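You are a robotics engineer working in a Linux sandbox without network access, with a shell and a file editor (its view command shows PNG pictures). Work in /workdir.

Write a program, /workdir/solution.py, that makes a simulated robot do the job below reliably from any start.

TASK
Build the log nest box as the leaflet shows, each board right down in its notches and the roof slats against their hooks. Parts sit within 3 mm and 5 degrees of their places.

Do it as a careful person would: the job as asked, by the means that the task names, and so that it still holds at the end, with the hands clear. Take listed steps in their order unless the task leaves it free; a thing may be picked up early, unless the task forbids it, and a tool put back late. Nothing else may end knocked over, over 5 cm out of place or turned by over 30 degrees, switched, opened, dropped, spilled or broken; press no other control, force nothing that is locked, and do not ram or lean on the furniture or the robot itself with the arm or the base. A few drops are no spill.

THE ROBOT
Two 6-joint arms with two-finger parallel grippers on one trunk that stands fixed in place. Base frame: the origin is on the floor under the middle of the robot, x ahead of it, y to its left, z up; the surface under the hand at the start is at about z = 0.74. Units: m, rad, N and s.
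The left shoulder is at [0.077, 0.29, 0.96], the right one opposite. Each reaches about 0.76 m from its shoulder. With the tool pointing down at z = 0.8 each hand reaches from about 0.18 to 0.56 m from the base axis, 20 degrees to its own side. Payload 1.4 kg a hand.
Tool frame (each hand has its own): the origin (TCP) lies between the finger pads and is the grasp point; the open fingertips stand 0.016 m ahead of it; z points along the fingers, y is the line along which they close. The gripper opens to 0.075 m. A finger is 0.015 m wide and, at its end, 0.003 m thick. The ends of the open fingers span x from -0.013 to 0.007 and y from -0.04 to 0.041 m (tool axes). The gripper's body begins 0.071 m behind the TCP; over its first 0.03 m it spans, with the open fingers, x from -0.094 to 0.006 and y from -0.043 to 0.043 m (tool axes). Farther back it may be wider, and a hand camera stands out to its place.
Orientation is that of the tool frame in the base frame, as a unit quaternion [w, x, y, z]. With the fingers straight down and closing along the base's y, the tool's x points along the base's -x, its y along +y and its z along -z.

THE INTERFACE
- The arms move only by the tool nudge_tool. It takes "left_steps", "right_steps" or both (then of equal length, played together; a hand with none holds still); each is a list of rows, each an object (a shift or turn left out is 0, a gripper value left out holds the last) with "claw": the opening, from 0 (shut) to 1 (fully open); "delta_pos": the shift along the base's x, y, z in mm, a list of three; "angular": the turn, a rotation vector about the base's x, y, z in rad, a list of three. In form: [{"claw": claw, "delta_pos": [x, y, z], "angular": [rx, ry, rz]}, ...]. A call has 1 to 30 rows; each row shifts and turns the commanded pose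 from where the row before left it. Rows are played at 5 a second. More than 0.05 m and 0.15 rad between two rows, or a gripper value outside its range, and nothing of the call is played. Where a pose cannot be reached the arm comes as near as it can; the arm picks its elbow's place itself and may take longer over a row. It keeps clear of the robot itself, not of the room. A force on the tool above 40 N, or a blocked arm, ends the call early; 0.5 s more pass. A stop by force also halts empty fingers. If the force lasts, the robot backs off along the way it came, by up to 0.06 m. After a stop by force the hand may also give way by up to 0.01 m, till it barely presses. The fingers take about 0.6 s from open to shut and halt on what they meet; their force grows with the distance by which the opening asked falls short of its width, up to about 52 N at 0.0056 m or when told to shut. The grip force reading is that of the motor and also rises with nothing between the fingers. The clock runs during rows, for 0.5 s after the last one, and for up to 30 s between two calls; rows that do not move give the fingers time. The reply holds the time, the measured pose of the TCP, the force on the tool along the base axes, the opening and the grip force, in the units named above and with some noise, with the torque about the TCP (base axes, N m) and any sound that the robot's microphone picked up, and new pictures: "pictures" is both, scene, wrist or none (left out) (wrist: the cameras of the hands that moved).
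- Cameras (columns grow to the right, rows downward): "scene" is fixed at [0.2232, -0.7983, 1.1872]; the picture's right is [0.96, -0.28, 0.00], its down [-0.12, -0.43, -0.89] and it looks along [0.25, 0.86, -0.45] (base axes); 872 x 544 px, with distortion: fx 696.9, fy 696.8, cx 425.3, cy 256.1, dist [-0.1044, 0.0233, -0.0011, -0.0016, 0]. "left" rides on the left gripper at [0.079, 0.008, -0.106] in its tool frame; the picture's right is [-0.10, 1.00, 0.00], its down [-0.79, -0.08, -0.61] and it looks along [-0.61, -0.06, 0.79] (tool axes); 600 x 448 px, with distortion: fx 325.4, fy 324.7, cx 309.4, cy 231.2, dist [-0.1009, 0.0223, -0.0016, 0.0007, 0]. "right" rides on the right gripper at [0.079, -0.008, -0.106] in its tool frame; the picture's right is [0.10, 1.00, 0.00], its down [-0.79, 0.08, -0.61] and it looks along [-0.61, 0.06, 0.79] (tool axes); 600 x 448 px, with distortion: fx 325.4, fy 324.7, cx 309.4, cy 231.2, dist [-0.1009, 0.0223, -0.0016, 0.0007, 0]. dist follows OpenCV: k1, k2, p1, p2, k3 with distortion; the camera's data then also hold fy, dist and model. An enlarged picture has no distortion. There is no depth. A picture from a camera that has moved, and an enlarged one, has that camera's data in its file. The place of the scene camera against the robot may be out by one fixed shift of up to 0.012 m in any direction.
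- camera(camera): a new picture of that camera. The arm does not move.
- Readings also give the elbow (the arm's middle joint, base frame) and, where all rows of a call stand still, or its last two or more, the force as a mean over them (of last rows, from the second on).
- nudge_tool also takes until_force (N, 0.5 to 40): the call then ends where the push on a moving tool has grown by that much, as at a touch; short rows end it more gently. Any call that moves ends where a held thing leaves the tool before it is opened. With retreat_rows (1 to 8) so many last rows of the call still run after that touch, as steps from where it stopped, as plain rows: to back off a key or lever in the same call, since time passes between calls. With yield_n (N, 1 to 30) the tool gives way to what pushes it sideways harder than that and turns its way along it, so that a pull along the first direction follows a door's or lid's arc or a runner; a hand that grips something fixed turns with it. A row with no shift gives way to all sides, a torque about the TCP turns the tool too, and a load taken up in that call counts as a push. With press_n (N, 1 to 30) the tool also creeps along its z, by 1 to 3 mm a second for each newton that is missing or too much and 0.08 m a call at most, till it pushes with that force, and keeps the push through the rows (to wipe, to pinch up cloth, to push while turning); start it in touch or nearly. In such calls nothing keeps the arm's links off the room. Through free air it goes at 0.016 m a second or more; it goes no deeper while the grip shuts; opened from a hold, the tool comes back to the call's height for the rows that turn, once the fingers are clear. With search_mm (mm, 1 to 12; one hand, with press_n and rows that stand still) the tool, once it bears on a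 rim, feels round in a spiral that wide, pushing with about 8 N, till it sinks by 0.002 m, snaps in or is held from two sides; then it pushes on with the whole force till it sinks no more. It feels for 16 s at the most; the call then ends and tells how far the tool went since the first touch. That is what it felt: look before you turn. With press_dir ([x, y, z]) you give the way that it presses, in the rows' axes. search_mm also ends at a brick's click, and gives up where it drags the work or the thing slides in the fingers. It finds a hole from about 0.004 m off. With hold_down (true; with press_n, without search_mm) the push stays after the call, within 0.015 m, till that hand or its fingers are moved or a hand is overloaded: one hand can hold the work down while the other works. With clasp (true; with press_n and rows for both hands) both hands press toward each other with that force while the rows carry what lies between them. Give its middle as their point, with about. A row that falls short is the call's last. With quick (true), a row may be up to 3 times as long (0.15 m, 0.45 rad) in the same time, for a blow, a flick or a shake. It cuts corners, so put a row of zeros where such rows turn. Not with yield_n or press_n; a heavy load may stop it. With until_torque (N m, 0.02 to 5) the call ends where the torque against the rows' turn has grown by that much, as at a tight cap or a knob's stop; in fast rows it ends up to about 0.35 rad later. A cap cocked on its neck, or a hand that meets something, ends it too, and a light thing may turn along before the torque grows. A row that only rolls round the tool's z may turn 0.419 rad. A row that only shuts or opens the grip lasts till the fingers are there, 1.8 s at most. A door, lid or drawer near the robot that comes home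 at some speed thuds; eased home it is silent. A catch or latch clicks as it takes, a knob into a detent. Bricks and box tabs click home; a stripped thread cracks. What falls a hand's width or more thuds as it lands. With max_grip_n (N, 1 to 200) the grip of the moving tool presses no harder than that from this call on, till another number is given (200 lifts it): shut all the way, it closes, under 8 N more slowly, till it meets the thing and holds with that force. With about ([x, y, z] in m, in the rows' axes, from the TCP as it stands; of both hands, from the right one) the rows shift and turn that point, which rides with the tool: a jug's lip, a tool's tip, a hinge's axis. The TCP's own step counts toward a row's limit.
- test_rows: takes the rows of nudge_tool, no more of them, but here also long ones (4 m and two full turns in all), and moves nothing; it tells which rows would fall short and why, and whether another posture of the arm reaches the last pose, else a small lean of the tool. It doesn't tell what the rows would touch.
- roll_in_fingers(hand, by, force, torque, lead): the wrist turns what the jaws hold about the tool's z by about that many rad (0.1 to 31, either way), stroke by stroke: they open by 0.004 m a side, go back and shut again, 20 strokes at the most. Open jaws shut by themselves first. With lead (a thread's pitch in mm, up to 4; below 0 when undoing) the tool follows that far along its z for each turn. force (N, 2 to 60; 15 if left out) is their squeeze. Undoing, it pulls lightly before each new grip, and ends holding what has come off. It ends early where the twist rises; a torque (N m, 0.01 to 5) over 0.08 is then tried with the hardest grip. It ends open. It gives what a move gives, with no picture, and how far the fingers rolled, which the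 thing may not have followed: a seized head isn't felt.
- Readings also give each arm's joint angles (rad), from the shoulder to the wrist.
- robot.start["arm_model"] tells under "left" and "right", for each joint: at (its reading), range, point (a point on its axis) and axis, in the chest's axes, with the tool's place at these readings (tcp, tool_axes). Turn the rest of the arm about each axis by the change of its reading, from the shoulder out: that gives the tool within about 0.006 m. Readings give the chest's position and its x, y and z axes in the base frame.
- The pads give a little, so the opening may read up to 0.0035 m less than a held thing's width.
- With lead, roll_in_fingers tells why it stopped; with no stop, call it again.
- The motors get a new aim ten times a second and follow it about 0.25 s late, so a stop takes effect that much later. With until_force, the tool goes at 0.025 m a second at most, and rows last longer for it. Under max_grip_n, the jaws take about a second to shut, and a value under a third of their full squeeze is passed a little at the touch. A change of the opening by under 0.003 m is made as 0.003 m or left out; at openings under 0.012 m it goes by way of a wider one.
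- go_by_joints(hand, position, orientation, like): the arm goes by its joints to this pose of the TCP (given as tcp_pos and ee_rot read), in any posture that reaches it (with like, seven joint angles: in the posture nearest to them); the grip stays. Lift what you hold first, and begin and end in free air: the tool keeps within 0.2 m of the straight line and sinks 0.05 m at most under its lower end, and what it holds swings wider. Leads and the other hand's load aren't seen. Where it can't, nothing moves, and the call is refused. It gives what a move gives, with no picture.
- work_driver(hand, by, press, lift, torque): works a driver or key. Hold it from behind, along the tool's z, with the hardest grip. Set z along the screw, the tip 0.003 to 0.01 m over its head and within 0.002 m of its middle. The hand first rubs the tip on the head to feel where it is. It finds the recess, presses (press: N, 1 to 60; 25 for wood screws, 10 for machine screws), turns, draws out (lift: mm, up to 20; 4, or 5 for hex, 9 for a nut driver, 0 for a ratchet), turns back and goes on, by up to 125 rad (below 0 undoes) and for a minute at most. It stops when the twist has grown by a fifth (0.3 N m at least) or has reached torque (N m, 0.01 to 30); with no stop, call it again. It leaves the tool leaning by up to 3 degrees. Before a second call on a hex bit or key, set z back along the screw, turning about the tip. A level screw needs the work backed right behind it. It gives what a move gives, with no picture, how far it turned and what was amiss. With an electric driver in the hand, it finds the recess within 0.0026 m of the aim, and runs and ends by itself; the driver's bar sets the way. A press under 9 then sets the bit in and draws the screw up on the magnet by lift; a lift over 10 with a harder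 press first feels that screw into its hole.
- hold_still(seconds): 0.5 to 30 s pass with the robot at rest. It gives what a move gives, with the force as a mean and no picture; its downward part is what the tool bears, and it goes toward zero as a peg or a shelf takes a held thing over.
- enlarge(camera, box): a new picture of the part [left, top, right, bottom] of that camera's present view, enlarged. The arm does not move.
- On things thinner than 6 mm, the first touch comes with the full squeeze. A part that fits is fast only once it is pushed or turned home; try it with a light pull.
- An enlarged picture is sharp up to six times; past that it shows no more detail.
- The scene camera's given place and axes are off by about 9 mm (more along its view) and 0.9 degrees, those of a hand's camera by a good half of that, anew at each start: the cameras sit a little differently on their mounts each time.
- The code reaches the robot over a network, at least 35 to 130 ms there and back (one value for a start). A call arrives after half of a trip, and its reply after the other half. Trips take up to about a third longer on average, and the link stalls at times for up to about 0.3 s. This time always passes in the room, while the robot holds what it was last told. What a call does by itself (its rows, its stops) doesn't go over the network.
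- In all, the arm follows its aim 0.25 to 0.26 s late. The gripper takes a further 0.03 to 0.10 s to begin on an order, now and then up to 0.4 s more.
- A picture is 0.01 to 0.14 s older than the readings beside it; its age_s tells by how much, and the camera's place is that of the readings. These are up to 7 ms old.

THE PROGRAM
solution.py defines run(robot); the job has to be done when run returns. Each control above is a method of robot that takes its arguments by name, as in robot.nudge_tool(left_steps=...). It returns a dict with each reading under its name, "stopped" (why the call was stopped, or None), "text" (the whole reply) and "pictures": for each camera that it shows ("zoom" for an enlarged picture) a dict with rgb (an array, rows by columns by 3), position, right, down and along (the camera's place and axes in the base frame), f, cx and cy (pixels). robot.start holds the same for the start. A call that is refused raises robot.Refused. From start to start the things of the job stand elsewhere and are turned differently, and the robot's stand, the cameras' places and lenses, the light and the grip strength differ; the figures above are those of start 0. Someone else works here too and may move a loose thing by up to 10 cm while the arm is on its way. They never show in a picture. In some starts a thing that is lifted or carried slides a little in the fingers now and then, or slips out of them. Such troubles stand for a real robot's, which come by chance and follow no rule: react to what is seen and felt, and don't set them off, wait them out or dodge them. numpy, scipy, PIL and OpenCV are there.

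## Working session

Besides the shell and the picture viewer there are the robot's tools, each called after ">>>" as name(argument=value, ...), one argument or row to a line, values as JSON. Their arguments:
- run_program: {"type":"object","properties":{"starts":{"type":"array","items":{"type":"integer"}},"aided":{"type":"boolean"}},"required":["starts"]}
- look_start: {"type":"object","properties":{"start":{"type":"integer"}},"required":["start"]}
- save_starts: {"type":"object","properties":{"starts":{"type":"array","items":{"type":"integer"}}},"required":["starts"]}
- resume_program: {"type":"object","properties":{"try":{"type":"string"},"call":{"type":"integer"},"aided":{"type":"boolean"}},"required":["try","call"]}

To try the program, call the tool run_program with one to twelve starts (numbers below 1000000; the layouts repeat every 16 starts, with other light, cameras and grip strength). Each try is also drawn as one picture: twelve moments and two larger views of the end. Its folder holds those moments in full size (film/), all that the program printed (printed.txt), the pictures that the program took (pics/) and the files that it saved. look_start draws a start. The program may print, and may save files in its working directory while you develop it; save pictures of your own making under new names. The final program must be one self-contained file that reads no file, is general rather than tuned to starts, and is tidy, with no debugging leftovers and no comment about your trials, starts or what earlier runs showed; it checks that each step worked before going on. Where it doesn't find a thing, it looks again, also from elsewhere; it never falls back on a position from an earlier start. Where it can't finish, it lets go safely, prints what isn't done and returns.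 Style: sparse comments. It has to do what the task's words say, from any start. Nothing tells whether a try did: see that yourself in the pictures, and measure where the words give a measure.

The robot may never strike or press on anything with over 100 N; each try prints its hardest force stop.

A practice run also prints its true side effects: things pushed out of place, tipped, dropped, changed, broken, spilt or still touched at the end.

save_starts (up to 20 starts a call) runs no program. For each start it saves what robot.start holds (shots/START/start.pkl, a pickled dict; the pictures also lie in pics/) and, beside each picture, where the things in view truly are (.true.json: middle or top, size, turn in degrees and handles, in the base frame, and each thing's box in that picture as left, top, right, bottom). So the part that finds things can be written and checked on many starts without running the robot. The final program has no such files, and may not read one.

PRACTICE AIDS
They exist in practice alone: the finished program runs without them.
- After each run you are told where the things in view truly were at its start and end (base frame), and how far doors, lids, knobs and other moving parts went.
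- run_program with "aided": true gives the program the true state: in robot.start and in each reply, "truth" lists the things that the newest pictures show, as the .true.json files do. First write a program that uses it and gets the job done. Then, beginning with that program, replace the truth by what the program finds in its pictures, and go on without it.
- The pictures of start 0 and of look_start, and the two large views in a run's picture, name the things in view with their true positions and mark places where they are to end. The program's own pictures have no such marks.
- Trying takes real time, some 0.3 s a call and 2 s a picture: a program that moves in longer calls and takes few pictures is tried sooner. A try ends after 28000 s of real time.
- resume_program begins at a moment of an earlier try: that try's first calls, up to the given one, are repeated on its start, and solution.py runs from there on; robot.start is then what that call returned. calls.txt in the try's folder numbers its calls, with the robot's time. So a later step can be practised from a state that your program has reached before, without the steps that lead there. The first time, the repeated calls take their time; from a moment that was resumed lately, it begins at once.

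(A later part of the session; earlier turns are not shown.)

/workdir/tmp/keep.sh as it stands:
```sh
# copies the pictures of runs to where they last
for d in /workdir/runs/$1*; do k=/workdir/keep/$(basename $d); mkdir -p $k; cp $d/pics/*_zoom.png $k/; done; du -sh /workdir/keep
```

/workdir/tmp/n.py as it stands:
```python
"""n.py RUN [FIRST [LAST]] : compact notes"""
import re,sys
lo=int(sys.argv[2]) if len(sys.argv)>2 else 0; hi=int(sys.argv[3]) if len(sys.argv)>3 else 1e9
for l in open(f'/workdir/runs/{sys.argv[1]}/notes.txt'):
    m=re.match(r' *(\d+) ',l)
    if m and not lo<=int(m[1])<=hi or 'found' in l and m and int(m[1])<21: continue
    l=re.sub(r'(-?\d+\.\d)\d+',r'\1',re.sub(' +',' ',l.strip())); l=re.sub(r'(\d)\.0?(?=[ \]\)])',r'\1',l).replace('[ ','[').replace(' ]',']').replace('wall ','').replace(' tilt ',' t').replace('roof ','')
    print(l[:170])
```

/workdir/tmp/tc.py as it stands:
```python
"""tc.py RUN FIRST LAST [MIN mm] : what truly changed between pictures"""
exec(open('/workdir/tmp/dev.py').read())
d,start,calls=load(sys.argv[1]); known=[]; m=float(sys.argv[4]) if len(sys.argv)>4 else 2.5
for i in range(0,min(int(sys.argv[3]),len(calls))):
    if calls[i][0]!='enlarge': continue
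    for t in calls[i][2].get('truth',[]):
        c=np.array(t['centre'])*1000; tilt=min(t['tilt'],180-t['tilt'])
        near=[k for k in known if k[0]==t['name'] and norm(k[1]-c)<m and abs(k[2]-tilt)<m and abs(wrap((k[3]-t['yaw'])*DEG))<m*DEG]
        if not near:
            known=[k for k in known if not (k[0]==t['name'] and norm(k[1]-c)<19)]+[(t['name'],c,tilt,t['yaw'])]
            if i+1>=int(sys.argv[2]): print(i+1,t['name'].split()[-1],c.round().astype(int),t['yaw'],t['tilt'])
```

>>> run_program(
  starts=[100,101,102,103,104,105,106,107,108,109,110,111],
  aided=true,
)

```text
start 100: the program ran to its end; ended at 852 s after 608 calls; force stops 0; side effects: none; picture: runs/041_start100/film.png
truly, at the start (base frame, m): nest box floor middle [0.434, -0.074, 0.767], turned -99.0 degrees; notched wall board middle [0.341, 0.117, 0.77], turned -9.0 degrees; notched wall board middle [0.511, 0.091, 0.77], turned -9.0 degrees; notched wall board middle [0.347, 0.161, 0.77], turned -9.0 degrees; notched wall board middle [0.518, 0.136, 0.77], turned -9.0 degrees; notched wall board middle [0.354, 0.206, 0.77], turned -9.0 degrees; notched wall board middle [0.524, 0.18, 0.77], turned -9.0 degrees; notched wall board middle [0.361, 0.25, 0.77], turned -9.0 degrees; notched wall board middle [0.531, 0.225, 0.77], turned -9.0 degrees; notched wall board middle [0.368, 0.295, 0.77], turned -9.0 degrees; notched wall board middle [0.538, 0.269, 0.77], turned -9.0 degrees; entrance gable middle [0.264, -0.397, 0.781], turned -9.0 degrees; plain gable middle [0.431, -0.423, 0.781], turned -9.0 degrees; green roof slat middle [0.289, -0.229, 0.757], turned -99.0 degrees; green roof slat middle [0.457, -0.255, 0.757], turned -99.0 degrees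; green roof slat middle [0.277, -0.308, 0.757], turned -99.0 degrees
truly, at the end (base frame, m): nest box floor middle [0.393, -0.088, 0.767], turned 158.0 degrees; notched wall board middle [0.401, -0.209, 0.834], turned -113.0 degrees; notched wall board middle [0.346, -0.068, 0.785], turned -112.0 degrees; notched wall board middle [0.384, -0.25, 0.829], turned -117.0 degrees; notched wall board middle [0.414, -0.04, 0.805], turned -22.0 degrees; notched wall board middle [0.374, -0.136, 0.805], turned -23.0 degrees; notched wall board middle [0.305, -0.169, 0.834], turned 67.0 degrees; notched wall board middle [0.342, -0.214, 0.882], turned -22.0 degrees; notched wall board middle [0.345, -0.209, 0.777], turned -23.0 degrees; notched wall board middle [0.442, -0.108, 0.785], turned -112.0 degrees; notched wall board middle [0.288, -0.211, 0.829], turned 63.0 degrees; entrance gable middle [0.325, -0.258, 0.777], turned -22.0 degrees; plain gable middle [0.322, -0.263, 0.881], turned -22.0 degrees; green roof slat middle [0.23, -0.297, 0.757], turned -29.0 degrees; green roof slat middle [0.382, -0.363, 0.762], turned -1.0 degrees; green roof slat middle [0.285, -0.276, 0.826], turned -33.0 degrees
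the roof slat does not sit right
Not in place: 1 roof slat
calls 608, real 2473 s, in calls 2181 s

start 101: the program ran to its end; ended at 750 s after 552 calls; force stops 0; side effects: none; picture: runs/041_start101/film.png
truly, at the start (base frame, m): nest box floor middle [0.413, -0.022, 0.767], turned -160.0 degrees; notched wall board middle [0.316, 0.165, 0.77], turned -3.0 degrees; notched wall board middle [0.488, 0.156, 0.77], turned -3.0 degrees; notched wall board middle [0.318, 0.21, 0.77], turned -3.0 degrees; notched wall board middle [0.49, 0.201, 0.77], turned -3.0 degrees; notched wall board middle [0.321, 0.255, 0.77], turned -3.0 degrees; notched wall board middle [0.492, 0.246, 0.77], turned -3.0 degrees; notched wall board middle [0.323, 0.299, 0.77], turned -3.0 degrees; notched wall board middle [0.495, 0.291, 0.77], turned -3.0 degrees; notched wall board middle [0.325, 0.344, 0.77], turned -3.0 degrees; notched wall board middle [0.497, 0.336, 0.77], turned -3.0 degrees; entrance gable middle [0.293, -0.355, 0.781], turned -3.0 degrees; plain gable middle [0.461, -0.363, 0.781], turned -3.0 degrees; green roof slat middle [0.3, -0.185, 0.757], turned -93.0 degrees; green roof slat middle [0.47, -0.193, 0.757], turned -93.0 degrees; green roof slat middle [0.296, -0.265, 0.757], turned -93.0 degrees
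truly, at the end (base frame, m): nest box floor middle [0.429, -0.014, 0.767], turned -82.0 degrees; notched wall board middle [0.422, 0.038, 0.785], turned 8.0 degrees; notched wall board middle [0.436, -0.065, 0.785], turned 8.0 degrees; notched wall board middle [0.378, -0.021, 0.805], turned -82.0 degrees; notched wall board middle [0.481, -0.007, 0.805], turned -82.0 degrees; notched wall board middle [0.422, 0.037, 0.825], turned 8.0 degrees; notched wall board middle [0.437, -0.066, 0.825], turned 8.0 degrees; notched wall board middle [0.378, -0.022, 0.845], turned -82.0 degrees; notched wall board middle [0.481, -0.008, 0.845], turned -82.0 degrees; notched wall board middle [0.423, 0.037, 0.864], turned 8.0 degrees; notched wall board middle [0.437, -0.066, 0.864], turned 8.0 degrees; entrance gable middle [0.482, -0.008, 0.896], turned -82.0 degrees; plain gable middle [0.379, -0.022, 0.896], turned 98.0 degrees; green roof slat middle [0.422, 0.043, 0.895], turned 98.0 degrees; green roof slat middle [0.438, -0.073, 0.895], turned -82.0 degrees; green roof slat middle [0.425, 0.012, 0.917], turned -82.0 degrees
The nest box is built.
calls 552, real 2148 s, in calls 1871 s

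start 102: the program ran to its end; ended at 740 s after 559 calls; force stops 0; side effects: none; picture: runs/041_start102/film.png
truly, at the start (base frame, m): nest box floor middle [0.46, -0.041, 0.767], turned -48.0 degrees; notched wall board middle [0.356, 0.166, 0.77], turned -7.0 degrees; notched wall board middle [0.527, 0.144, 0.77], turned -7.0 degrees; notched wall board middle [0.362, 0.211, 0.77], turned -7.0 degrees; notched wall board middle [0.533, 0.189, 0.77], turned -7.0 degrees; notched wall board middle [0.368, 0.256, 0.77], turned -7.0 degrees; notched wall board middle [0.538, 0.233, 0.77], turned -7.0 degrees; notched wall board middle [0.374, 0.3, 0.77], turned -7.0 degrees; notched wall board middle [0.544, 0.278, 0.77], turned -7.0 degrees; notched wall board middle [0.38, 0.345, 0.77], turned -7.0 degrees; notched wall board middle [0.55, 0.323, 0.77], turned -7.0 degrees; entrance gable middle [0.29, -0.349, 0.781], turned -7.0 degrees; plain gable middle [0.457, -0.371, 0.781], turned -7.0 degrees; green roof slat middle [0.311, -0.181, 0.757], turned -97.0 degrees; green roof slat middle [0.48, -0.203, 0.757], turned -97.0 degrees; green roof slat middle [0.301, -0.26, 0.757], turned -97.0 degrees
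truly, at the end (base frame, m): nest box floor middle [0.461, 0.004, 0.767], turned -90.0 degrees; notched wall board middle [0.461, 0.056, 0.785], turned 0.0 degrees; notched wall board middle [0.462, -0.048, 0.785], turned 0.0 degrees; notched wall board middle [0.514, 0.003, 0.805], turned -90.0 degrees; notched wall board middle [0.41, 0.004, 0.805], turned -90.0 degrees; notched wall board middle [0.41, 0.004, 0.845], turned -90.0 degrees; notched wall board middle [0.462, 0.056, 0.825], turned 0.0 degrees; notched wall board middle [0.514, 0.003, 0.845], turned -90.0 degrees; notched wall board middle [0.462, -0.049, 0.825], turned 0.0 degrees; notched wall board middle [0.462, -0.048, 0.864], turned 0.0 degrees; notched wall board middle [0.462, 0.056, 0.864], turned 0.0 degrees; entrance gable middle [0.514, 0.004, 0.896], turned -90.0 degrees; plain gable middle [0.41, 0.003, 0.896], turned 90.0 degrees; green roof slat middle [0.462, 0.062, 0.895], turned -90.0 degrees; green roof slat middle [0.461, -0.055, 0.895], turned -90.0 degrees; green roof slat middle [0.462, 0.031, 0.917], turned -90.0 degrees
a roof slat slipped out of the right hand
The nest box is built.
calls 559, real 2201 s, in calls 1941 s

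start 103: the program ran to its end; ended at 689 s after 541 calls; force stops 0; side effects: none; picture: runs/041_start103/film.png
truly, at the start (base frame, m): nest box floor middle [0.414, 0.0, 0.767], turned 91.0 degrees; notched wall board middle [0.299, 0.153, 0.77], turned -2.0 degrees; notched wall board middle [0.471, 0.146, 0.77], turned -2.0 degrees; notched wall board middle [0.301, 0.198, 0.77], turned -2.0 degrees; notched wall board middle [0.473, 0.191, 0.77], turned -2.0 degrees; notched wall board middle [0.303, 0.243, 0.77], turned -2.0 degrees; notched wall board middle [0.475, 0.236, 0.77], turned -2.0 degrees; notched wall board middle [0.305, 0.288, 0.77], turned -2.0 degrees; notched wall board middle [0.476, 0.281, 0.77], turned -2.0 degrees; notched wall board middle [0.306, 0.333, 0.77], turned -2.0 degrees; notched wall board middle [0.478, 0.326, 0.77], turned -2.0 degrees; entrance gable middle [0.282, -0.367, 0.781], turned -2.0 degrees; plain gable middle [0.45, -0.373, 0.781], turned -2.0 degrees; green roof slat middle [0.287, -0.197, 0.757], turned -92.0 degrees; green roof slat middle [0.457, -0.204, 0.757], turned -92.0 degrees; green roof slat middle [0.284, -0.277, 0.757], turned -92.0 degrees
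truly, at the end (base frame, m): nest box floor middle [0.415, 0.001, 0.767], turned 90.0 degrees; notched wall board middle [0.415, 0.052, 0.785], turned 0.0 degrees; notched wall board middle [0.415, -0.052, 0.785], turned 0.0 degrees; notched wall board middle [0.363, 0.0, 0.805], turned -90.0 degrees; notched wall board middle [0.467, 0.001, 0.805], turned -90.0 degrees; notched wall board middle [0.415, 0.052, 0.825], turned 0.0 degrees; notched wall board middle [0.416, -0.052, 0.825], turned 0.0 degrees; notched wall board middle [0.363, 0.0, 0.845], turned -90.0 degrees; notched wall board middle [0.467, 0.0, 0.845], turned -90.0 degrees; notched wall board middle [0.415, 0.052, 0.864], turned 0.0 degrees; notched wall board middle [0.415, -0.052, 0.864], turned 0.0 degrees; entrance gable middle [0.363, 0.001, 0.896], turned 90.0 degrees; plain gable middle [0.467, 0.0, 0.896], turned 90.0 degrees; green roof slat middle [0.415, 0.059, 0.895], turned 90.0 degrees; green roof slat middle [0.414, -0.058, 0.895], turned -90.0 degrees; green roof slat middle [0.415, 0.028, 0.917], turned -90.0 degrees
The nest box is built.
calls 541, real 2025 s, in calls 1777 s

start 104: the program ran to its end; ended at 766 s after 569 calls; force stops 0; side effects: none; picture: runs/041_start104/film.png
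truly, at the start (base frame, m): nest box floor middle [0.433, 0.222, 0.767], turned 109.0 degrees; notched wall board middle [0.297, 0.367, 0.77], turned 13.0 degrees; notched wall board middle [0.465, 0.405, 0.77], turned 13.0 degrees; notched wall board middle [0.287, 0.411, 0.77], turned 13.0 degrees; notched wall board middle [0.455, 0.449, 0.77], turned 13.0 degrees; notched wall board middle [0.277, 0.455, 0.77], turned 13.0 degrees; notched wall board middle [0.445, 0.493, 0.77], turned 13.0 degrees; notched wall board middle [0.267, 0.499, 0.77], turned 13.0 degrees; notched wall board middle [0.435, 0.537, 0.77], turned 13.0 degrees; notched wall board middle [0.258, 0.543, 0.77], turned 13.0 degrees; notched wall board middle [0.425, 0.581, 0.77], turned 13.0 degrees; entrance gable middle [0.414, -0.14, 0.781], turned 13.0 degrees; plain gable middle [0.578, -0.103, 0.781], turned 13.0 degrees; green roof slat middle [0.376, 0.026, 0.757], turned -77.0 degrees; green roof slat middle [0.541, 0.063, 0.757], turned -77.0 degrees; green roof slat middle [0.393, -0.052, 0.757], turned -77.0 degrees
truly, at the end (base frame, m): nest box floor middle [0.433, 0.222, 0.767], turned 109.0 degrees; notched wall board middle [0.45, 0.173, 0.785], turned 19.0 degrees; notched wall board middle [0.416, 0.271, 0.785], turned 19.0 degrees; notched wall board middle [0.482, 0.238, 0.805], turned -71.0 degrees; notched wall board middle [0.384, 0.205, 0.805], turned -71.0 degrees; notched wall board middle [0.416, 0.271, 0.825], turned 19.0 degrees; notched wall board middle [0.45, 0.173, 0.825], turned 19.0 degrees; notched wall board middle [0.482, 0.239, 0.845], turned -71.0 degrees; notched wall board middle [0.384, 0.205, 0.845], turned -71.0 degrees; notched wall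 board middle [0.416, 0.271, 0.864], turned 19.0 degrees; notched wall board middle [0.451, 0.173, 0.864], turned 19.0 degrees; entrance gable middle [0.384, 0.205, 0.896], turned -71.0 degrees; plain gable middle [0.482, 0.24, 0.896], turned 109.0 degrees; green roof slat middle [0.453, 0.168, 0.895], turned -71.0 degrees; green roof slat middle [0.414, 0.277, 0.895], turned -71.0 degrees; green roof slat middle [0.423, 0.248, 0.917], turned -71.0 degrees
The nest box is built.
calls 569, real 2140 s, in calls 1903 s

start 105: the program ran to its end; ended at 662 s after 521 calls; force stops 0; side effects: none; picture: runs/041_start105/film.png
truly, at the start (base frame, m): nest box floor middle [0.416, -0.029, 0.767], turned -84.0 degrees; notched wall board middle [0.276, 0.132, 0.77], turned 6.0 degrees; notched wall board middle [0.447, 0.151, 0.77], turned 6.0 degrees; notched wall board middle [0.271, 0.176, 0.77], turned 6.0 degrees; notched wall board middle [0.442, 0.195, 0.77], turned 6.0 degrees; notched wall board middle [0.266, 0.221, 0.77], turned 6.0 degrees; notched wall board middle [0.437, 0.24, 0.77], turned 6.0 degrees; notched wall board middle [0.261, 0.266, 0.77], turned 6.0 degrees; notched wall board middle [0.432, 0.285, 0.77], turned 6.0 degrees; notched wall board middle [0.256, 0.311, 0.77], turned 6.0 degrees; notched wall board middle [0.427, 0.33, 0.77], turned 6.0 degrees; entrance gable middle [0.336, -0.385, 0.781], turned 6.0 degrees; plain gable middle [0.503, -0.366, 0.781], turned 6.0 degrees; green roof slat middle [0.316, -0.216, 0.757], turned -84.0 degrees; green roof slat middle [0.485, -0.197, 0.757], turned -84.0 degrees; green roof slat middle [0.324, -0.326, 0.757], turned -94.0 degrees
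truly, at the end (base frame, m): nest box floor middle [0.416, -0.029, 0.767], turned -84.0 degrees; notched wall board middle [0.422, -0.081, 0.825], turned 6.0 degrees; notched wall board middle [0.422, -0.081, 0.785], turned 6.0 degrees; notched wall board middle [0.41, 0.022, 0.785], turned 6.0 degrees; notched wall board middle [0.468, -0.024, 0.805], turned -84.0 degrees; notched wall board middle [0.364, -0.035, 0.805], turned -84.0 degrees; notched wall board middle [0.468, -0.024, 0.845], turned -84.0 degrees; notched wall board middle [0.41, 0.022, 0.825], turned 6.0 degrees; notched wall board middle [0.365, -0.035, 0.845], turned -84.0 degrees; notched wall board middle [0.411, 0.023, 0.864], turned 6.0 degrees; notched wall board middle [0.422, -0.081, 0.864], turned 6.0 degrees; entrance gable middle [0.468, -0.023, 0.896], turned 96.0 degrees; plain gable middle [0.365, -0.035, 0.896], turned 96.0 degrees; green roof slat middle [0.423, -0.087, 0.895], turned -84.0 degrees; green roof slat middle [0.411, 0.029, 0.895], turned 96.0 degrees; green roof slat middle [0.418, -0.056, 0.917], turned -84.0 degrees
the gable cannot be set in as it is held
the roof slat is not where it was
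The nest box is built.
calls 521, real 2048 s, in calls 1809 s

start 106: the program ran to its end; ended at 747 s after 521 calls; force stops 0; side effects: none; picture: runs/041_start106/film.png
truly, at the start (base frame, m): nest box floor middle [0.43, -0.06, 0.767], turned 5.0 degrees; notched wall board middle [0.307, 0.154, 0.77], turned 1.0 degrees; notched wall board middle [0.553, 0.101, 0.77], turned -6.0 degrees; notched wall board middle [0.307, 0.199, 0.77], turned 1.0 degrees; notched wall board middle [0.479, 0.201, 0.77], turned 1.0 degrees; notched wall board middle [0.306, 0.244, 0.77], turned 1.0 degrees; notched wall board middle [0.478, 0.246, 0.77], turned 1.0 degrees; notched wall board middle [0.306, 0.289, 0.77], turned 1.0 degrees; notched wall board middle [0.478, 0.291, 0.77], turned 1.0 degrees; notched wall board middle [0.305, 0.334, 0.77], turned 1.0 degrees; notched wall board middle [0.477, 0.336, 0.77], turned 1.0 degrees; entrance gable middle [0.314, -0.366, 0.781], turned 1.0 degrees; plain gable middle [0.482, -0.364, 0.781], turned 1.0 degrees; green roof slat middle [0.311, -0.196, 0.757], turned -89.0 degrees; green roof slat middle [0.479, -0.209, 0.757], turned -93.0 degrees; green roof slat middle [0.312, -0.276, 0.757], turned -89.0 degrees
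truly, at the end (base frame, m): nest box floor middle [0.413, -0.075, 0.767], turned 90.0 degrees; notched wall board middle [0.413, -0.128, 0.864], turned -179.0 degrees; notched wall board middle [0.413, -0.128, 0.785], turned 0.0 degrees; notched wall board middle [0.413, -0.023, 0.785], turned 0.0 degrees; notched wall board middle [0.465, -0.076, 0.805], turned -90.0 degrees; notched wall board middle [0.361, -0.076, 0.805], turned -90.0 degrees; notched wall board middle [0.413, -0.128, 0.825], turned 0.0 degrees; notched wall board middle [0.413, -0.024, 0.825], turned 0.0 degrees; notched wall board middle [0.465, -0.076, 0.845], turned -90.0 degrees; notched wall board middle [0.361, -0.076, 0.845], turned -90.0 degrees; notched wall board middle [0.412, -0.024, 0.864], turned 1.0 degrees; entrance gable middle [0.36, -0.076, 0.896], turned 90.0 degrees; plain gable middle [0.464, -0.075, 0.896], turned 91.0 degrees; green roof slat middle [0.412, -0.018, 0.895], turned 90.0 degrees; green roof slat middle [0.413, -0.134, 0.895], turned -90.0 degrees; green roof slat middle [0.412, -0.103, 0.917], turned -90.0 degrees
The nest box is built.
calls 521, real 2216 s, in calls 1946 s

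start 107: the program ran to its end; ended at 2133 s after 1281 calls; force stops 0; side effects: none; picture: runs/041_start107/film.png
truly, at the start (base frame, m): nest box floor middle [0.476, -0.09, 0.767], turned -121.0 degrees; notched wall board middle [0.391, 0.119, 0.77], turned -7.0 degrees; notched wall board middle [0.562, 0.098, 0.77], turned -7.0 degrees; notched wall board middle [0.397, 0.164, 0.77], turned -7.0 degrees; notched wall board middle [0.568, 0.143, 0.77], turned -7.0 degrees; notched wall board middle [0.402, 0.209, 0.77], turned -7.0 degrees; notched wall board middle [0.573, 0.188, 0.77], turned -7.0 degrees; notched wall board middle [0.408, 0.253, 0.77], turned -7.0 degrees; notched wall board middle [0.578, 0.233, 0.77], turned -7.0 degrees; notched wall board middle [0.413, 0.298, 0.77], turned -7.0 degrees; notched wall board middle [0.584, 0.277, 0.77], turned -7.0 degrees; entrance gable middle [0.331, -0.397, 0.781], turned -7.0 degrees; plain gable middle [0.498, -0.417, 0.781], turned -7.0 degrees; green roof slat middle [0.35, -0.228, 0.757], turned -97.0 degrees; green roof slat middle [0.519, -0.249, 0.757], turned -97.0 degrees; green roof slat middle [0.341, -0.308, 0.757], turned -97.0 degrees
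truly, at the end (base frame, m): nest box floor middle [0.475, -0.091, 0.767], turned -119.0 degrees; notched wall board middle [0.521, -0.116, 0.805], turned 61.0 degrees; notched wall board middle [0.501, -0.045, 0.785], turned -29.0 degrees; notched wall board middle [0.522, -0.115, 0.845], turned 61.0 degrees; notched wall board middle [0.45, -0.136, 0.785], turned -29.0 degrees; notched wall board middle [0.501, -0.045, 0.825], turned -29.0 degrees; notched wall board middle [0.43, -0.065, 0.805], turned -119.0 degrees; notched wall board middle [0.431, -0.065, 0.845], turned -119.0 degrees; notched wall board middle [0.451, -0.136, 0.825], turned -29.0 degrees; notched wall board middle [0.451, -0.135, 0.865], turned -29.0 degrees; notched wall board middle [0.502, -0.044, 0.865], turned -29.0 degrees; entrance gable middle [0.431, -0.064, 0.896], turned 61.0 degrees; plain gable middle [0.522, -0.115, 0.896], turned 61.0 degrees; green roof slat middle [0.423, -0.287, 0.769], turned -75.0 degrees; green roof slat middle [0.505, -0.039, 0.895], turned 61.0 degrees; green roof slat middle [0.463, -0.113, 0.917], turned -119.0 degrees
the fingers missed the roof slat
a roof slat slipped out of the right hand
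no roof slat was found
no roof slat was found
no roof slat was found
no roof slat was found
no roof slat was found
no roof slat was found
no roof slat was found
no roof slat was found
no roof slat was found
no roof slat was found
no roof slat was found
no roof slat was found
no roof slat was found
no roof slat was found
Not in place: 1 roof slat, 1 ridge
calls 1281, real 4600 s, in calls 4152 s

start 108: the program ran to its end; ended at 853 s after 602 calls; force stops 0; side effects: none; picture: runs/041_start108/film.png
truly, at the start (base frame, m): nest box floor middle [0.454, -0.105, 0.767], turned -101.0 degrees; notched wall board middle [0.37, 0.09, 0.77], turned -11.0 degrees; notched wall board middle [0.539, 0.056, 0.77], turned -11.0 degrees; notched wall board middle [0.379, 0.134, 0.77], turned -11.0 degrees; notched wall board middle [0.548, 0.1, 0.77], turned -11.0 degrees; notched wall board middle [0.388, 0.178, 0.77], turned -11.0 degrees; notched wall board middle [0.557, 0.144, 0.77], turned -11.0 degrees; notched wall board middle [0.397, 0.223, 0.77], turned -11.0 degrees; notched wall board middle [0.565, 0.188, 0.77], turned -11.0 degrees; notched wall board middle [0.406, 0.267, 0.77], turned -11.0 degrees; notched wall board middle [0.574, 0.233, 0.77], turned -11.0 degrees; entrance gable middle [0.269, -0.42, 0.781], turned -11.0 degrees; plain gable middle [0.434, -0.453, 0.781], turned -11.0 degrees; green roof slat middle [0.302, -0.253, 0.757], turned -101.0 degrees; green roof slat middle [0.468, -0.287, 0.757], turned -101.0 degrees; green roof slat middle [0.286, -0.331, 0.757], turned -101.0 degrees
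truly, at the end (base frame, m): nest box floor middle [0.454, -0.106, 0.767], turned -101.0 degrees; notched wall board middle [0.505, -0.116, 0.805], turned 79.0 degrees; notched wall board middle [0.465, -0.055, 0.785], turned -11.0 degrees; notched wall board middle [0.505, -0.117, 0.845], turned 78.0 degrees; notched wall board middle [0.403, -0.096, 0.805], turned -101.0 degrees; notched wall board middle [0.444, -0.157, 0.785], turned -11.0 degrees; notched wall board middle [0.464, -0.055, 0.825], turned -11.0 degrees; notched wall board middle [0.444, -0.157, 0.825], turned -11.0 degrees; notched wall board middle [0.403, -0.096, 0.845], turned -101.0 degrees; notched wall board middle [0.443, -0.157, 0.864], turned -12.0 degrees; notched wall board middle [0.464, -0.056, 0.864], turned -12.0 degrees; entrance gable middle [0.403, -0.096, 0.896], turned 78.0 degrees; plain gable middle [0.505, -0.117, 0.896], turned 78.0 degrees; green roof slat middle [0.466, -0.05, 0.895], turned -101.0 degrees; green roof slat middle [0.443, -0.164, 0.895], turned -101.0 degrees; green roof slat middle [0.459, -0.08, 0.917], turned -101.0 degrees
the wall board has moved
The nest box is built.
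calls 602, real 2557 s, in calls 2287 s

start 109: the program ran to its end; ended at 896 s after 604 calls; force stops 0; side effects: none; picture: runs/041_start109/film.png
truly, at the start (base frame, m): nest box floor middle [0.437, -0.154, 0.767], turned 81.0 degrees; notched wall board middle [0.385, 0.058, 0.77], turned -15.0 degrees; notched wall board middle [0.551, 0.013, 0.77], turned -15.0 degrees; notched wall board middle [0.397, 0.102, 0.77], turned -15.0 degrees; notched wall board middle [0.563, 0.057, 0.77], turned -15.0 degrees; notched wall board middle [0.409, 0.145, 0.77], turned -15.0 degrees; notched wall board middle [0.575, 0.1, 0.77], turned -15.0 degrees; notched wall board middle [0.421, 0.189, 0.77], turned -15.0 degrees; notched wall board middle [0.587, 0.143, 0.77], turned -15.0 degrees; notched wall board middle [0.433, 0.232, 0.77], turned -15.0 degrees; notched wall board middle [0.599, 0.187, 0.77], turned -15.0 degrees; entrance gable middle [0.251, -0.444, 0.781], turned -15.0 degrees; plain gable middle [0.413, -0.488, 0.781], turned -15.0 degrees; green roof slat middle [0.295, -0.28, 0.757], turned -105.0 degrees; green roof slat middle [0.459, -0.324, 0.757], turned -105.0 degrees; green roof slat middle [0.273, -0.357, 0.757], turned -105.0 degrees
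truly, at the end (base frame, m): nest box floor middle [0.454, -0.105, 0.767], turned 74.0 degrees; notched wall board middle [0.505, -0.119, 0.805], turned 74.0 degrees; notched wall board middle [0.441, -0.155, 0.785], turned -16.0 degrees; notched wall board middle [0.505, -0.119, 0.845], turned 75.0 degrees; notched wall board middle [0.469, -0.055, 0.785], turned -16.0 degrees; notched wall board middle [0.405, -0.091, 0.805], turned -106.0 degrees; notched wall board middle [0.469, -0.055, 0.825], turned -15.0 degrees; notched wall board middle [0.441, -0.155, 0.825], turned -15.0 degrees; notched wall board middle [0.405, -0.091, 0.845], turned -105.0 degrees; notched wall board middle [0.441, -0.156, 0.864], turned -16.0 degrees; notched wall board middle [0.469, -0.055, 0.864], turned -15.0 degrees; entrance gable middle [0.405, -0.091, 0.896], turned 74.0 degrees; plain gable middle [0.505, -0.119, 0.896], turned 74.0 degrees; green roof slat middle [0.471, -0.049, 0.895], turned -106.0 degrees; green roof slat middle [0.438, -0.161, 0.895], turned -106.0 degrees; green roof slat middle [0.461, -0.079, 0.917], turned -106.0 degrees
The nest box is built.
calls 604, real 2505 s, in calls 2196 s

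start 110: the program ran to its end; ended at 745 s after 569 calls; force stops 0; side effects: none; picture: runs/041_start110/film.png
truly, at the start (base frame, m): nest box floor middle [0.485, 0.046, 0.767], turned -89.0 degrees; notched wall board middle [0.362, 0.22, 0.77], turned 1.0 degrees; notched wall board middle [0.534, 0.222, 0.77], turned 1.0 degrees; notched wall board middle [0.362, 0.265, 0.77], turned 1.0 degrees; notched wall board middle [0.534, 0.267, 0.77], turned 1.0 degrees; notched wall board middle [0.362, 0.31, 0.77], turned 1.0 degrees; notched wall board middle [0.534, 0.312, 0.77], turned 1.0 degrees; notched wall board middle [0.361, 0.355, 0.77], turned 1.0 degrees; notched wall board middle [0.533, 0.357, 0.77], turned 1.0 degrees; notched wall board middle [0.361, 0.4, 0.77], turned 1.0 degrees; notched wall board middle [0.533, 0.402, 0.77], turned 1.0 degrees; entrance gable middle [0.369, -0.3, 0.781], turned 1.0 degrees; plain gable middle [0.537, -0.298, 0.781], turned 1.0 degrees; green roof slat middle [0.367, -0.13, 0.757], turned -89.0 degrees; green roof slat middle [0.537, -0.128, 0.757], turned -89.0 degrees; green roof slat middle [0.368, -0.21, 0.757], turned -89.0 degrees
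truly, at the end (base frame, m): nest box floor middle [0.486, 0.046, 0.767], turned -89.0 degrees; notched wall board middle [0.487, -0.007, 0.785], turned 1.0 degrees; notched wall board middle [0.484, 0.097, 0.785], turned 1.0 degrees; notched wall board middle [0.537, 0.046, 0.805], turned -89.0 degrees; notched wall board middle [0.433, 0.044, 0.805], turned -89.0 degrees; notched wall board middle [0.486, -0.007, 0.825], turned 1.0 degrees; notched wall board middle [0.484, 0.097, 0.825], turned 1.0 degrees; notched wall board middle [0.537, 0.045, 0.845], turned -89.0 degrees; notched wall board middle [0.433, 0.045, 0.845], turned -89.0 degrees; notched wall board middle [0.486, -0.007, 0.864], turned 0.0 degrees; notched wall board middle [0.485, 0.097, 0.864], turned 0.0 degrees; entrance gable middle [0.537, 0.045, 0.896], turned 90.0 degrees; plain gable middle [0.433, 0.044, 0.896], turned 90.0 degrees; green roof slat middle [0.485, 0.103, 0.895], turned -90.0 degrees; green roof slat middle [0.484, -0.013, 0.895], turned -90.0 degrees; green roof slat middle [0.484, 0.018, 0.917], turned -90.0 degrees
The nest box is built.
calls 569, real 2284 s, in calls 2036 s

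start 111: the program ran to its end; ended at 815 s after 639 calls; force stops 0; side effects: none; picture: runs/041_start111/film.png
truly, at the start (base frame, m): nest box floor middle [0.462, 0.015, 0.767], turned 100.0 degrees; notched wall board middle [0.331, 0.167, 0.77], turned 15.0 degrees; notched wall board middle [0.497, 0.211, 0.77], turned 15.0 degrees; notched wall board middle [0.32, 0.211, 0.77], turned 15.0 degrees; notched wall board middle [0.486, 0.255, 0.77], turned 15.0 degrees; notched wall board middle [0.308, 0.254, 0.77], turned 15.0 degrees; notched wall board middle [0.474, 0.298, 0.77], turned 15.0 degrees; notched wall board middle [0.297, 0.298, 0.77], turned 15.0 degrees; notched wall board middle [0.463, 0.342, 0.77], turned 15.0 degrees; notched wall board middle [0.285, 0.341, 0.77], turned 15.0 degrees; notched wall board middle [0.451, 0.385, 0.77], turned 15.0 degrees; entrance gable middle [0.466, -0.335, 0.781], turned 15.0 degrees; plain gable middle [0.629, -0.292, 0.781], turned 15.0 degrees; green roof slat middle [0.422, -0.171, 0.757], turned -75.0 degrees; green roof slat middle [0.586, -0.127, 0.757], turned -75.0 degrees; green roof slat middle [0.442, -0.248, 0.757], turned -75.0 degrees
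truly, at the end (base frame, m): nest box floor middle [0.463, 0.014, 0.767], turned 100.0 degrees; notched wall board middle [0.453, 0.065, 0.785], turned 11.0 degrees; notched wall board middle [0.472, -0.037, 0.785], turned 11.0 degrees; notched wall board middle [0.411, 0.004, 0.845], turned -79.0 degrees; notched wall board middle [0.412, 0.004, 0.805], turned -79.0 degrees; notched wall board middle [0.472, -0.037, 0.825], turned 11.0 degrees; notched wall board middle [0.453, 0.065, 0.864], turned 10.0 degrees; notched wall board middle [0.513, 0.023, 0.845], turned -79.0 degrees; notched wall board middle [0.453, 0.065, 0.825], turned 11.0 degrees; notched wall board middle [0.472, -0.038, 0.864], turned 10.0 degrees; entrance gable middle [0.411, 0.004, 0.896], turned 100.0 degrees; plain gable middle [0.514, 0.023, 0.896], turned 100.0 degrees; green roof slat middle [0.473, -0.044, 0.895], turned -80.0 degrees; green roof slat middle [0.451, 0.07, 0.895], turned 100.0 degrees; green roof slat middle [0.466, -0.013, 0.917], turned -80.0 degrees; green roof slat middle [0.459, 0.04, 0.917], turned 100.0 degrees
The nest box is built.
calls 639, real 2531 s, in calls 2239 s
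```

```bash
cd /workdir; sh tmp/keep.sh 041; cp -r src tmp/src_041; python tmp/fin.py 041 | cut -c1-60; python tmp/n.py 041_start100 520 | grep -v " line " | cut -c1-190; python tmp/tc.py 041_start100 560 610
```

```text
5.8G	/workdir/keep
start100 8 boards 114.9 max 293.0 (-0.9 137.0 -15.4) (215.2 
start101 15 boards 1.4 max 2.0 (1.3 1.2 -0.4) (1.3 1.2 -0.4)
start102 15 boards 1.1 max 1.1 (-0.1 0.6 -0.4) (0.9 0.6 -0.4
start103 15 boards 1.0 max 1.4 (0.6 -0.0 -0.4) (-0.9 0.0 -0.
start104 15 boards 1.5 max 1.6 (-0.1 -0.2 -0.4) (1.3 -0.2 -0
start105 15 boards 1.2 max 1.5 (-0.5 0.4 -0.4) (0.1 0.7 -0.4
start106 15 boards 1.4 max 1.4 (-0.6 1.0 -0.4) (0.4 1.0 -0.4
start107 15 boards 1.9 max 194.1 (-1.7 0.6 -0.4) (-1.7 0.3 -
start108 15 boards 1.3 max 1.3 (0.8 0.0 -0.4) (0.3 -0.1 -0.4
start109 15 boards 1.3 max 1.3 (0.1 -0.6 -0.4) (0.1 -0.4 -0.
start110 15 boards 1.9 max 3.1 (1.7 -0.7 -0.4) (0.2 -0.6 -0.
start111 15 boards 1.2 max 1.9 (-0.4 0.8 -0.4) (-0.5 0.1 -0.
521 take right ridge (502.5 36.3 750.7 | 169 t0) tool (481.2 40.5 792.6 | 169 t30) moved [0 -0 -0]
524 gap 40.9 [1.3 -0.6 1] [0.1 0.2 -0.1]
527 outlook (357.1 174.7 1108.1 | 60.9 t52.5)
529 watch True [-0.2 0.1 0.1 0.2 0 0]
529 hover True [-2.6 -0 41]
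532 watch True [0.1 0 -0.1 0 -0 0]
532 entry True [-1.3 0.6 31.5]
536 wriggle 0 [-0.1 -0 1.4 0 0 0]
539 watch True [0 -0.3 0.1 0 0 0]
539 down [0.2 -0.4 1.4] [-0.1 -0.1 -0] play [-0 -0.2]
543 watch True [-0 0.1 -0.1 0.2 0 0]
543 placed [0.5 -0.6 1.4] [0.1 -0.1 -0] 0 (398.1 -89.6 749.5 | -22.9 t0.1)
543 inspect [370.5 -78.1 899.5] right (329.4 -68.4 1004.2 | -18.5 t18.5)
546 inspect [425.8 -101.5 899.4] right (375 -75.4 996.9 | -33.3 t26.9)
548 end [0.2 0 1] [0.2 0.1 0.9] [1.8 0.2 1.3] [1.1 0.8 0.9] [0.5 0.1 1.4] [1.3 0.8 0.9] [0.5 -0.6 1.4]
550 take right slat (451.4 -110.3 893.6 | 67 t35) tool (489.1 -36.2 907.8 | 157.1 t33.4) moved [-0.1 0 -0]
554 refind slat (456.7 -113.1 896.6 | 76.3 t35.3) 14.8 58.5 0.6 [5.2 -2.7 3]
554 refind slat (456.3 -100.7 893.7 | 68 t35) 34.9 49.4 0.6 [4.8 9.6 0]
554 tap 12.5 -3.1 [-4.1 1.9 -3.3]
556 tap 11.8 -3 [-2 -0 -2.2]
558 tap 12.2 -3.8 [-0.5 0.5 0.3]
560 tap 12.2 -4 [-1.8 -0.5 0.6]
562 tap 11.3 -4.2 [-3.2 -0.5 0.9]
564 tap 10.8 -4.3 [-1.9 -1.6 2.5]
566 tap 10.2 -4.4 [-3.3 -1.1 1.8]
568 tap 9.5 -4.4 [-4.3 -0.8 1.6]
570 tap 10.3 -4.5 [-5 -0.7 1.5]
572 tap 9.4 -4.2 [-5.4 -1 1.9]
573 inspect [370.6 -77.9 899.5] right (388.3 -121.2 1000.2 | 123.6 t21)
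575 refind slat (355.9 -68.9 896.5 | 66.9 t33.5) 26.1 41.3 0.6 [9.8 -0 2.7]
575 refind slat (333.5 -98.9 893.7 | 67.3 t35) 7.9 49 0.6 [-12.5 -30.1 -0]
575 refind slat (460.1 -100.2 897.4 | 78.9 t34.4) 19.5 41.9 0.6 [5.2 2.8 3.7]
575 refind slat (454 -104.9 893.7 | 67.5 t34.9) 2.6 28.7 0.6 [-0.8 -1.8 -0]
575 refind ridge (401 -81.5 908.8 | 66.7 t2.3) 12.7 81.2 0.6 [1.8 7.8 -1.9]
575 refind ridge (380.6 -133 910.6 | 67.3 t0.3) 7.8 68.5 0.6 [-18.5 -43.6 -0.1]
575 inspect [426 -101.2 899.4] right (430.1 -143.5 1005.8 | 76 t18.9)
577 refind slat (340.7 -67.9 895.8 | 77.6 t39.3) 29.5 41.5 0.6 [-5.3 0.9 2]
577 refind slat (338.4 -86.8 893.8 | 67.3 t35) 2.7 35.6 0.6 [-7.5 -18 0]
577 refind slat (446.9 -102.4 893.9 | 67.1 t35.2) 19.3 38.4 0.6 [-7.9 0.6 0.1]
577 refind slat (443.8 -129.1 893.6 | 67.4 t34.9) 5.3 40 0.6 [-10.9 -26 -0]
577 refind ridge (402.9 -87 907.7 | 66.9 t0.9) 10.2 70.9 0.6 [3.7 2.2 -3]
577 refind ridge (401.5 -84.6 910.8 | 67.1 t0.3) 8.2 72.5 0.6 [2.3 4.7 0]
577 end [0.2 0 1] [0.2 0.1 0.9] [9.4 0.1 1.5] [1.1 0.8 0.9] [0.5 0.1 1.4] [1.2 0.8 0.9] [0.6 -0.6 1.4]
577 reseat slat 6 [9.4 0.1 1.5 -0.1 0 0.2]
577 inspect [450.3 -111.4 892.3] right (447.5 -139 1004.2 | 90.7 t10.9)
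579 refind slat (339 -69.3 897.4 | 78.3 t37.7) 26.6 36.2 0.6 [-7 -0.5 3.6]
579 refind slat (327.1 -114.5 893.7 | 67.5 t35) 5.5 45.7 0.6 [-18.8 -45.6 -0]
579 refind ridge (397.1 -85.8 910.7 | 67.2 t0.5) 12.6 72.9 0.6 [-2 3.5 -0]
579 refind ridge (397.4 -92.6 910.8 | 66.8 t0.3) 8.8 69.7 0.6 [-1.7 -3.2 0]
579 refind slat (436.3 -116.8 888.9 | 66.9 t36) 17.6 33.4 0.6 [-14 -5.3 -3.4]
579 refind slat (444.7 -125.1 892.3 | 67.3 t35) 6.1 40.5 0.6 [-5.7 -13.6 -0]
579 inspect [450.8 -137 882.7] right (455 -171.8 988.9 | 83.4 t14.7)
581 refind slat (349 -69.3 891.9 | 77 t36.6) 14.7 14.8 0.6 [3 -0.4 -1.8]
581 refind slat (346.4 -67.9 893.8 | 67.3 t35) 0.4 24.8 0.6 [0.4 0.9 -0]
581 refind ridge (392.5 -89.4 911.6 | 66.7 t12.4) 40.2 114.1 0.6 [-6.6 -0.1 0.8]
581 refind ridge (374.2 -146.2 910.6 | 68.1 t0.3) 12 108.4 0.6 [-24.9 -56.9 -0.1]
581 refind slat (437.7 -105.6 892.2 | 71.3 t35.7) 6.8 31.3 0.6 [-12.6 5.8 -0.1]
581 refind slat (441.3 -132.8 891.4 | 67.3 t35.2) 22.7 46.3 0.6 [-9 -21.3 -0.8]
581 again [-0.1 -0.4 1.5] [0 -0 0] 4
581 inspect [433.2 -103.5 888.7] right (440.1 -144.6 995.2 | 106.2 t18.1)
583 refind floor (425.7 -103.6 749.5 | -22.6 t0.1) 22.3 179.5 0.6 [27.4 -14.2 -0]
583 refind floor (422.9 -114.2 749.5 | -23.5 t0.1) 27.5 176 0.6 [24.6 -24.7 -0]
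583 refind floor (418.2 -125.5 749.5 | -23.5 t0.1) 29 184 0.6 [19.9 -36.1 -0]
583 refind floor (418.2 -125.3 749.5 | -23.5 t0.1) 29.3 183.8 0.6 [20 -35.9 -0]
583 refind floor (428.6 -102.1 749.5 | -22.7 t0.1) 29.3 179.2 0.6 [30.4 -12.7 -0]
583 again [-0.1 -0.4 1.5] [0 -0 0] 5
583 TROUBLE the slat does not sit right
583 inspect [422.5 -99.1 915.4] right (429.8 -156.6 1015.7 | 86 t27.2)
585 refind floor (396.1 -89.1 749.5 | -23 t0.1) 29.2 163 0.6 [-2.1 0.2 -0]
585 refind floor (396 -88.9 749.5 | -22.8 t0.1) 28.4 162.5 0.6 [-2.2 0.4 -0]
585 refind floor (397.1 -90.1 749.5 | -23.5 t0.1) 29.1 162.8 0.6 [-1.1 -0.7 -0]
585 refind floor (353.4 -133 749.5 | -19.1 t0.1) 64.7 205.2 0.6 [-44.8 -43.6 -0]
585 refind floor (397.7 -89.3 749.5 | -22.8 t0.1) 28.5 166.1 0.6 [-0.5 0.1 -0]
585 inspect [422.5 -99.1 915.4] right (420 -144.9 1016.5 | 80.4 t20.5)
587 refind floor (393.7 -81.9 749.5 | -22.6 t0.1) 27.4 162.7 0.6 [-4.5 7.4 -0]
587 refind floor (382.2 -105 749.5 | -25.4 t0.1) 32.5 175.9 0.6 [-16 -15.6 0]
587 refind floor (382.2 -105.1 749.5 | -25.7 t0.1) 32.8 175.3 0.6 [-16 -15.7 -0]
587 refind floor (380.2 -108.8 749.5 | -25.7 t0.1) 32 171 0.6 [-18 -19.4 0]
587 refind floor (391.4 -86.7 749.5 | -22.7 t0.1) 28.5 165.7 0.6 [-6.8 2.6 0]
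587 inspect [422.5 -99.1 915.4] right (424.1 -153.8 1017.7 | 87.7 t25.3)
589 refind slat (333.9 -73.2 902.1 | 78.9 t29.5) 28.8 53.9 0.6 [-12 -4.4 8.2]
589 refind slat (327.6 -114.7 893.7 | 67.7 t35) 8.8 42.7 0.6 [-18.3 -45.9 -0]
589 refind ridge (390.8 -92.2 909.5 | 67.6 t1.9) 7.2 71.1 0.6 [-8.3 -2.8 -1.2]
589 refind ridge (391.7 -106.6 910.7 | 67.2 t0.3) 6.5 80.6 0.6 [-7.5 -17.3 -0]
589 refind slat (439 -110.7 891.8 | 67.2 t35.9) 15.3 32.3 0.6 [-11.4 0.7 -0.4]
589 refind slat (430.4 -134.4 891.9 | 67.4 t35.6) 15.3 36.8 0.6 [-20 -22.9 -0.4]
589 inspect [422.5 -99.1 915.4] right (421.3 -140.8 1030.2 | 85.4 t18.2)
591 refind slat (333.1 -70.5 902.5 | 79.3 t29.1) 32.6 58.3 0.6 [-12.9 -1.7 8.7]
591 refind slat (326.6 -116.2 893.8 | 67.4 t35) 7.9 40.3 0.6 [-19.4 -47.3 -0]
591 refind ridge (421.9 -102.2 914.5 | 66.6 t9.1) 10.3 79.1 0.6 [22.7 -12.8 3.7]
591 refind ridge (398.8 -92.7 910.7 | 67.3 t0.3) 16.7 114.2 0.6 [-0.3 -3.4 -0]
591 refind slat (436.9 -110.2 891.8 | 66.9 t35.9) 15.1 29.4 0.6 [-13.4 1.2 -0.5]
591 refind slat (434.2 -121 891 | 67.5 t35.9) 15.2 32.2 0.6 [-16.2 -9.5 -1.3]
591 inspect [422.5 -99.1 915.4] right (420.1 -139.7 1025.3 | 96.2 t17.6)
593 refind slat (326.7 -68 903.3 | 80.1 t29.6) 33.9 60.6 0.6 [-19.2 0.8 9.5]
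593 refind slat (311.8 -150.9 893.8 | 67 t35) 11.9 48.6 0.6 [-34.2 -82 0]
593 refind ridge (412.2 -104.6 918.6 | 67.3 t6) 8.4 72.2 0.6 [13 -15.2 7.8]
593 refind ridge (394.6 -96.3 910.8 | 67.7 t0.2) 11.2 79.5 0.6 [-4.5 -7 -0]
593 refind slat (476.9 -115.9 901.7 | 77.1 t34.5) 6.9 65 0.6 [26.5 -4.4 9.3]
593 refind slat (480 -67 894.3 | 72.4 t37.1) 6.2 65.1 0.6 [29.5 44.4 1.9]
593 inspect [422.5 -99.1 915.4] right (427.4 -140.1 1019.8 | 88.8 t18)
595 refind slat (335.3 -71 901.8 | 78.7 t29.6) 31.4 52.1 0.6 [-10.6 -2.2 8]
595 refind slat (336.6 -91.8 893.8 | 67.4 t35) 7 40.7 0.6 [-9.4 -23 -0]
595 refind ridge (421.3 -101.8 915.5 | 67.2 t8.6) 8.3 81.9 0.6 [22.1 -12.4 4.7]
595 refind ridge (400.9 -89 910.7 | 66.7 t0.3) 12.9 119.2 0.6 [1.7 0.3 -0]
595 refind slat (435.6 -113.7 893.3 | 66.7 t36.2) 17 31.6 0.6 [-14.8 -2.2 0.9]
595 refind slat (432.9 -123.8 891.7 | 67.3 t35.9) 18.2 34.7 0.6 [-17.4 -12.3 -0.5]
595 inspect [422.5 -99.1 915.4] right (426 -155.5 1021.4 | 84.6 t26)
597 refind floor (395.3 -88.7 749.5 | -22.8 t0.1) 31.7 161.7 0.6 [-2.9 0.6 -0]
597 refind floor (381.5 -113.3 749.5 | -26.9 t0.1) 26 166.3 0.6 [-16.7 -23.9 -0]
597 refind floor (381.5 -113.5 749.5 | -27 t0.1) 26.1 165.8 0.6 [-16.7 -24.1 -0]
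597 refind floor (371.5 -130.4 749.5 | -24.4 t0.1) 32.3 157.9 0.6 [-26.7 -41 0]
597 refind floor (395.3 -88.3 749.5 | -22.8 t0.1) 30.6 159.6 0.6 [-2.9 1.1 -0]
597 inspect [422.5 -99.1 915.4] right (414.5 -133.6 1022 | 86.4 t14.7)
599 refind slat (328.7 -67.2 902.3 | 79.7 t30.6) 35.5 62.8 0.6 [-17.2 1.6 8.5]
599 refind slat (336.6 -91.6 893.8 | 67.3 t35) 7.4 42.5 0.6 [-9.4 -22.7 0]
599 refind ridge (416.5 -97.9 915.3 | 67.2 t6.5) 11.3 78.6 0.6 [17.3 -8.5 4.5]
599 refind ridge (398.2 -88.8 910.8 | 67.6 t0.3) 4.8 80.5 0.6 [-0.9 0.4 0]
599 refind slat (474.4 -116.8 900.4 | 73.4 t34.8) 4.8 70.1 0.6 [24 -5.3 8]
599 refind slat (447.2 -119.2 892.4 | 67.2 t35) 1.7 34.2 0.6 [-3.1 -7.7 0]
599 inspect [422.5 -99.1 915.4] right (423.3 -140.6 1019.6 | 90 t18)
601 refind slat (345.2 -68.7 894.1 | 66.4 t34.9) 4 31.8 0.6 [-0.8 0 0.3]
601 refind slat (337.5 -90.1 893.8 | 67.6 t35) 5.9 38.4 0.6 [-8.5 -21.3 -0]
601 refind ridge (416.7 -104.9 917.4 | 66.8 t8.1) 9.5 79.6 0.6 [17.5 -15.6 6.5]
601 refind ridge (394.5 -100.9 910.7 | 67.2 t0.3) 20.9 81.7 0.6 [-4.6 -11.6 -0]
601 refind slat (432.5 -113.8 893 | 66.8 t36.2) 15.6 30 0.6 [-17.9 -2.3 0.6]
601 refind slat (443.4 -121.6 892.2 | 65.1 t34.7) 1.8 36.1 0.6 [-7 -10.1 -0.1]
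601 inspect [422.5 -99.1 915.4] right (419.7 -157.1 1013.3 | 77.6 t27.4)
603 refind floor (395.3 -91 749.5 | -20.9 t0.1) 30.6 165.9 0.6 [-2.9 -1.6 -0]
603 refind floor (382.8 -125.7 749.5 | -18.2 t0.1) 22.9 153 0.6 [-15.4 -36.2 -0]
603 refind floor (380.7 -129.4 749.5 | -9.7 t0.1) 32.2 149.5 0.6 [-17.5 -40 -0]
603 refind floor (382.4 -131.6 749.5 | -9 t0.1) 40.5 149.7 0.6 [-15.8 -42.2 0]
603 refind floor (396.5 -88.7 749.5 | -22.7 t0.1) 28.4 165.7 0.6 [-1.7 0.6 -0]
603 inspect [422.5 -99.1 915.4] right (422.1 -142.3 1023 | 81 t19)
605 refind slat (335.4 -71.8 901.8 | 79 t29) 31.6 55.7 0.6 [-10.6 -2.9 8]
605 refind slat (326.5 -117.4 893.7 | 67.6 t35) 9.2 34.9 0.6 [-19.5 -48.6 -0]
605 refind ridge (392.4 -89.5 913.6 | 68.1 t1.9) 7.4 71.2 0.6 [-6.7 -0.1 2.8]
605 refind ridge (397.3 -92.8 910.8 | 67.3 t0.3) 7 73.8 0.6 [-1.8 -3.5 -0]
605 refind slat (436.5 -115.1 893.9 | 67 t35.9) 16.6 33.7 0.6 [-13.8 -3.6 1.5]
605 refind slat (433.4 -126.3 891.3 | 67.4 t35.6) 16 33.6 0.6 [-16.9 -14.8 -1]
605 inspect [422.5 -99.1 915.4] right (419.5 -151.6 1016.9 | 91.9 t24.1)
607 refind floor (378.4 -104 749.5 | -23.5 t0.1) 33.7 163.3 0.6 [-19.8 -14.6 -0]
607 refind floor (418.8 -116 749.5 | -22.9 t0.1) 28.7 168.3 0.6 [20.5 -26.6 -0]
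607 refind floor (367.8 -125.3 749.5 | -22.3 t0.1) 45.2 167.3 0.6 [-30.4 -35.9 -0]
607 refind floor (368.7 -125.5 749.5 | -23.1 t0.1) 42 161.8 0.6 [-29.5 -36.1 -0]
607 refind floor (384.8 -83.8 749.5 | -22.8 t0.1) 29.1 159.6 0.6 [-13.4 5.5 0]
572 slat [ 446 -115  895] -23.0 35
575 board [ 401 -209  834] -113.0 98
575 board [ 384 -250  829] -117.0 93
575 board [ 305 -169  834] 67.0 98
575 board [ 342 -214  882] -22.0 98
575 board [ 345 -209  777] -23.0 87
575 board [ 288 -211  829] 63.0 93
575 gable [ 325 -258  777] -22.0 87
575 gable [ 322 -263  881] -22.0 87
575 slat [ 230 -297  757] -29.0 180
575 slat [ 382 -363  762] -1.0 176
575 slat [ 285 -276  826] -33.0 93
```

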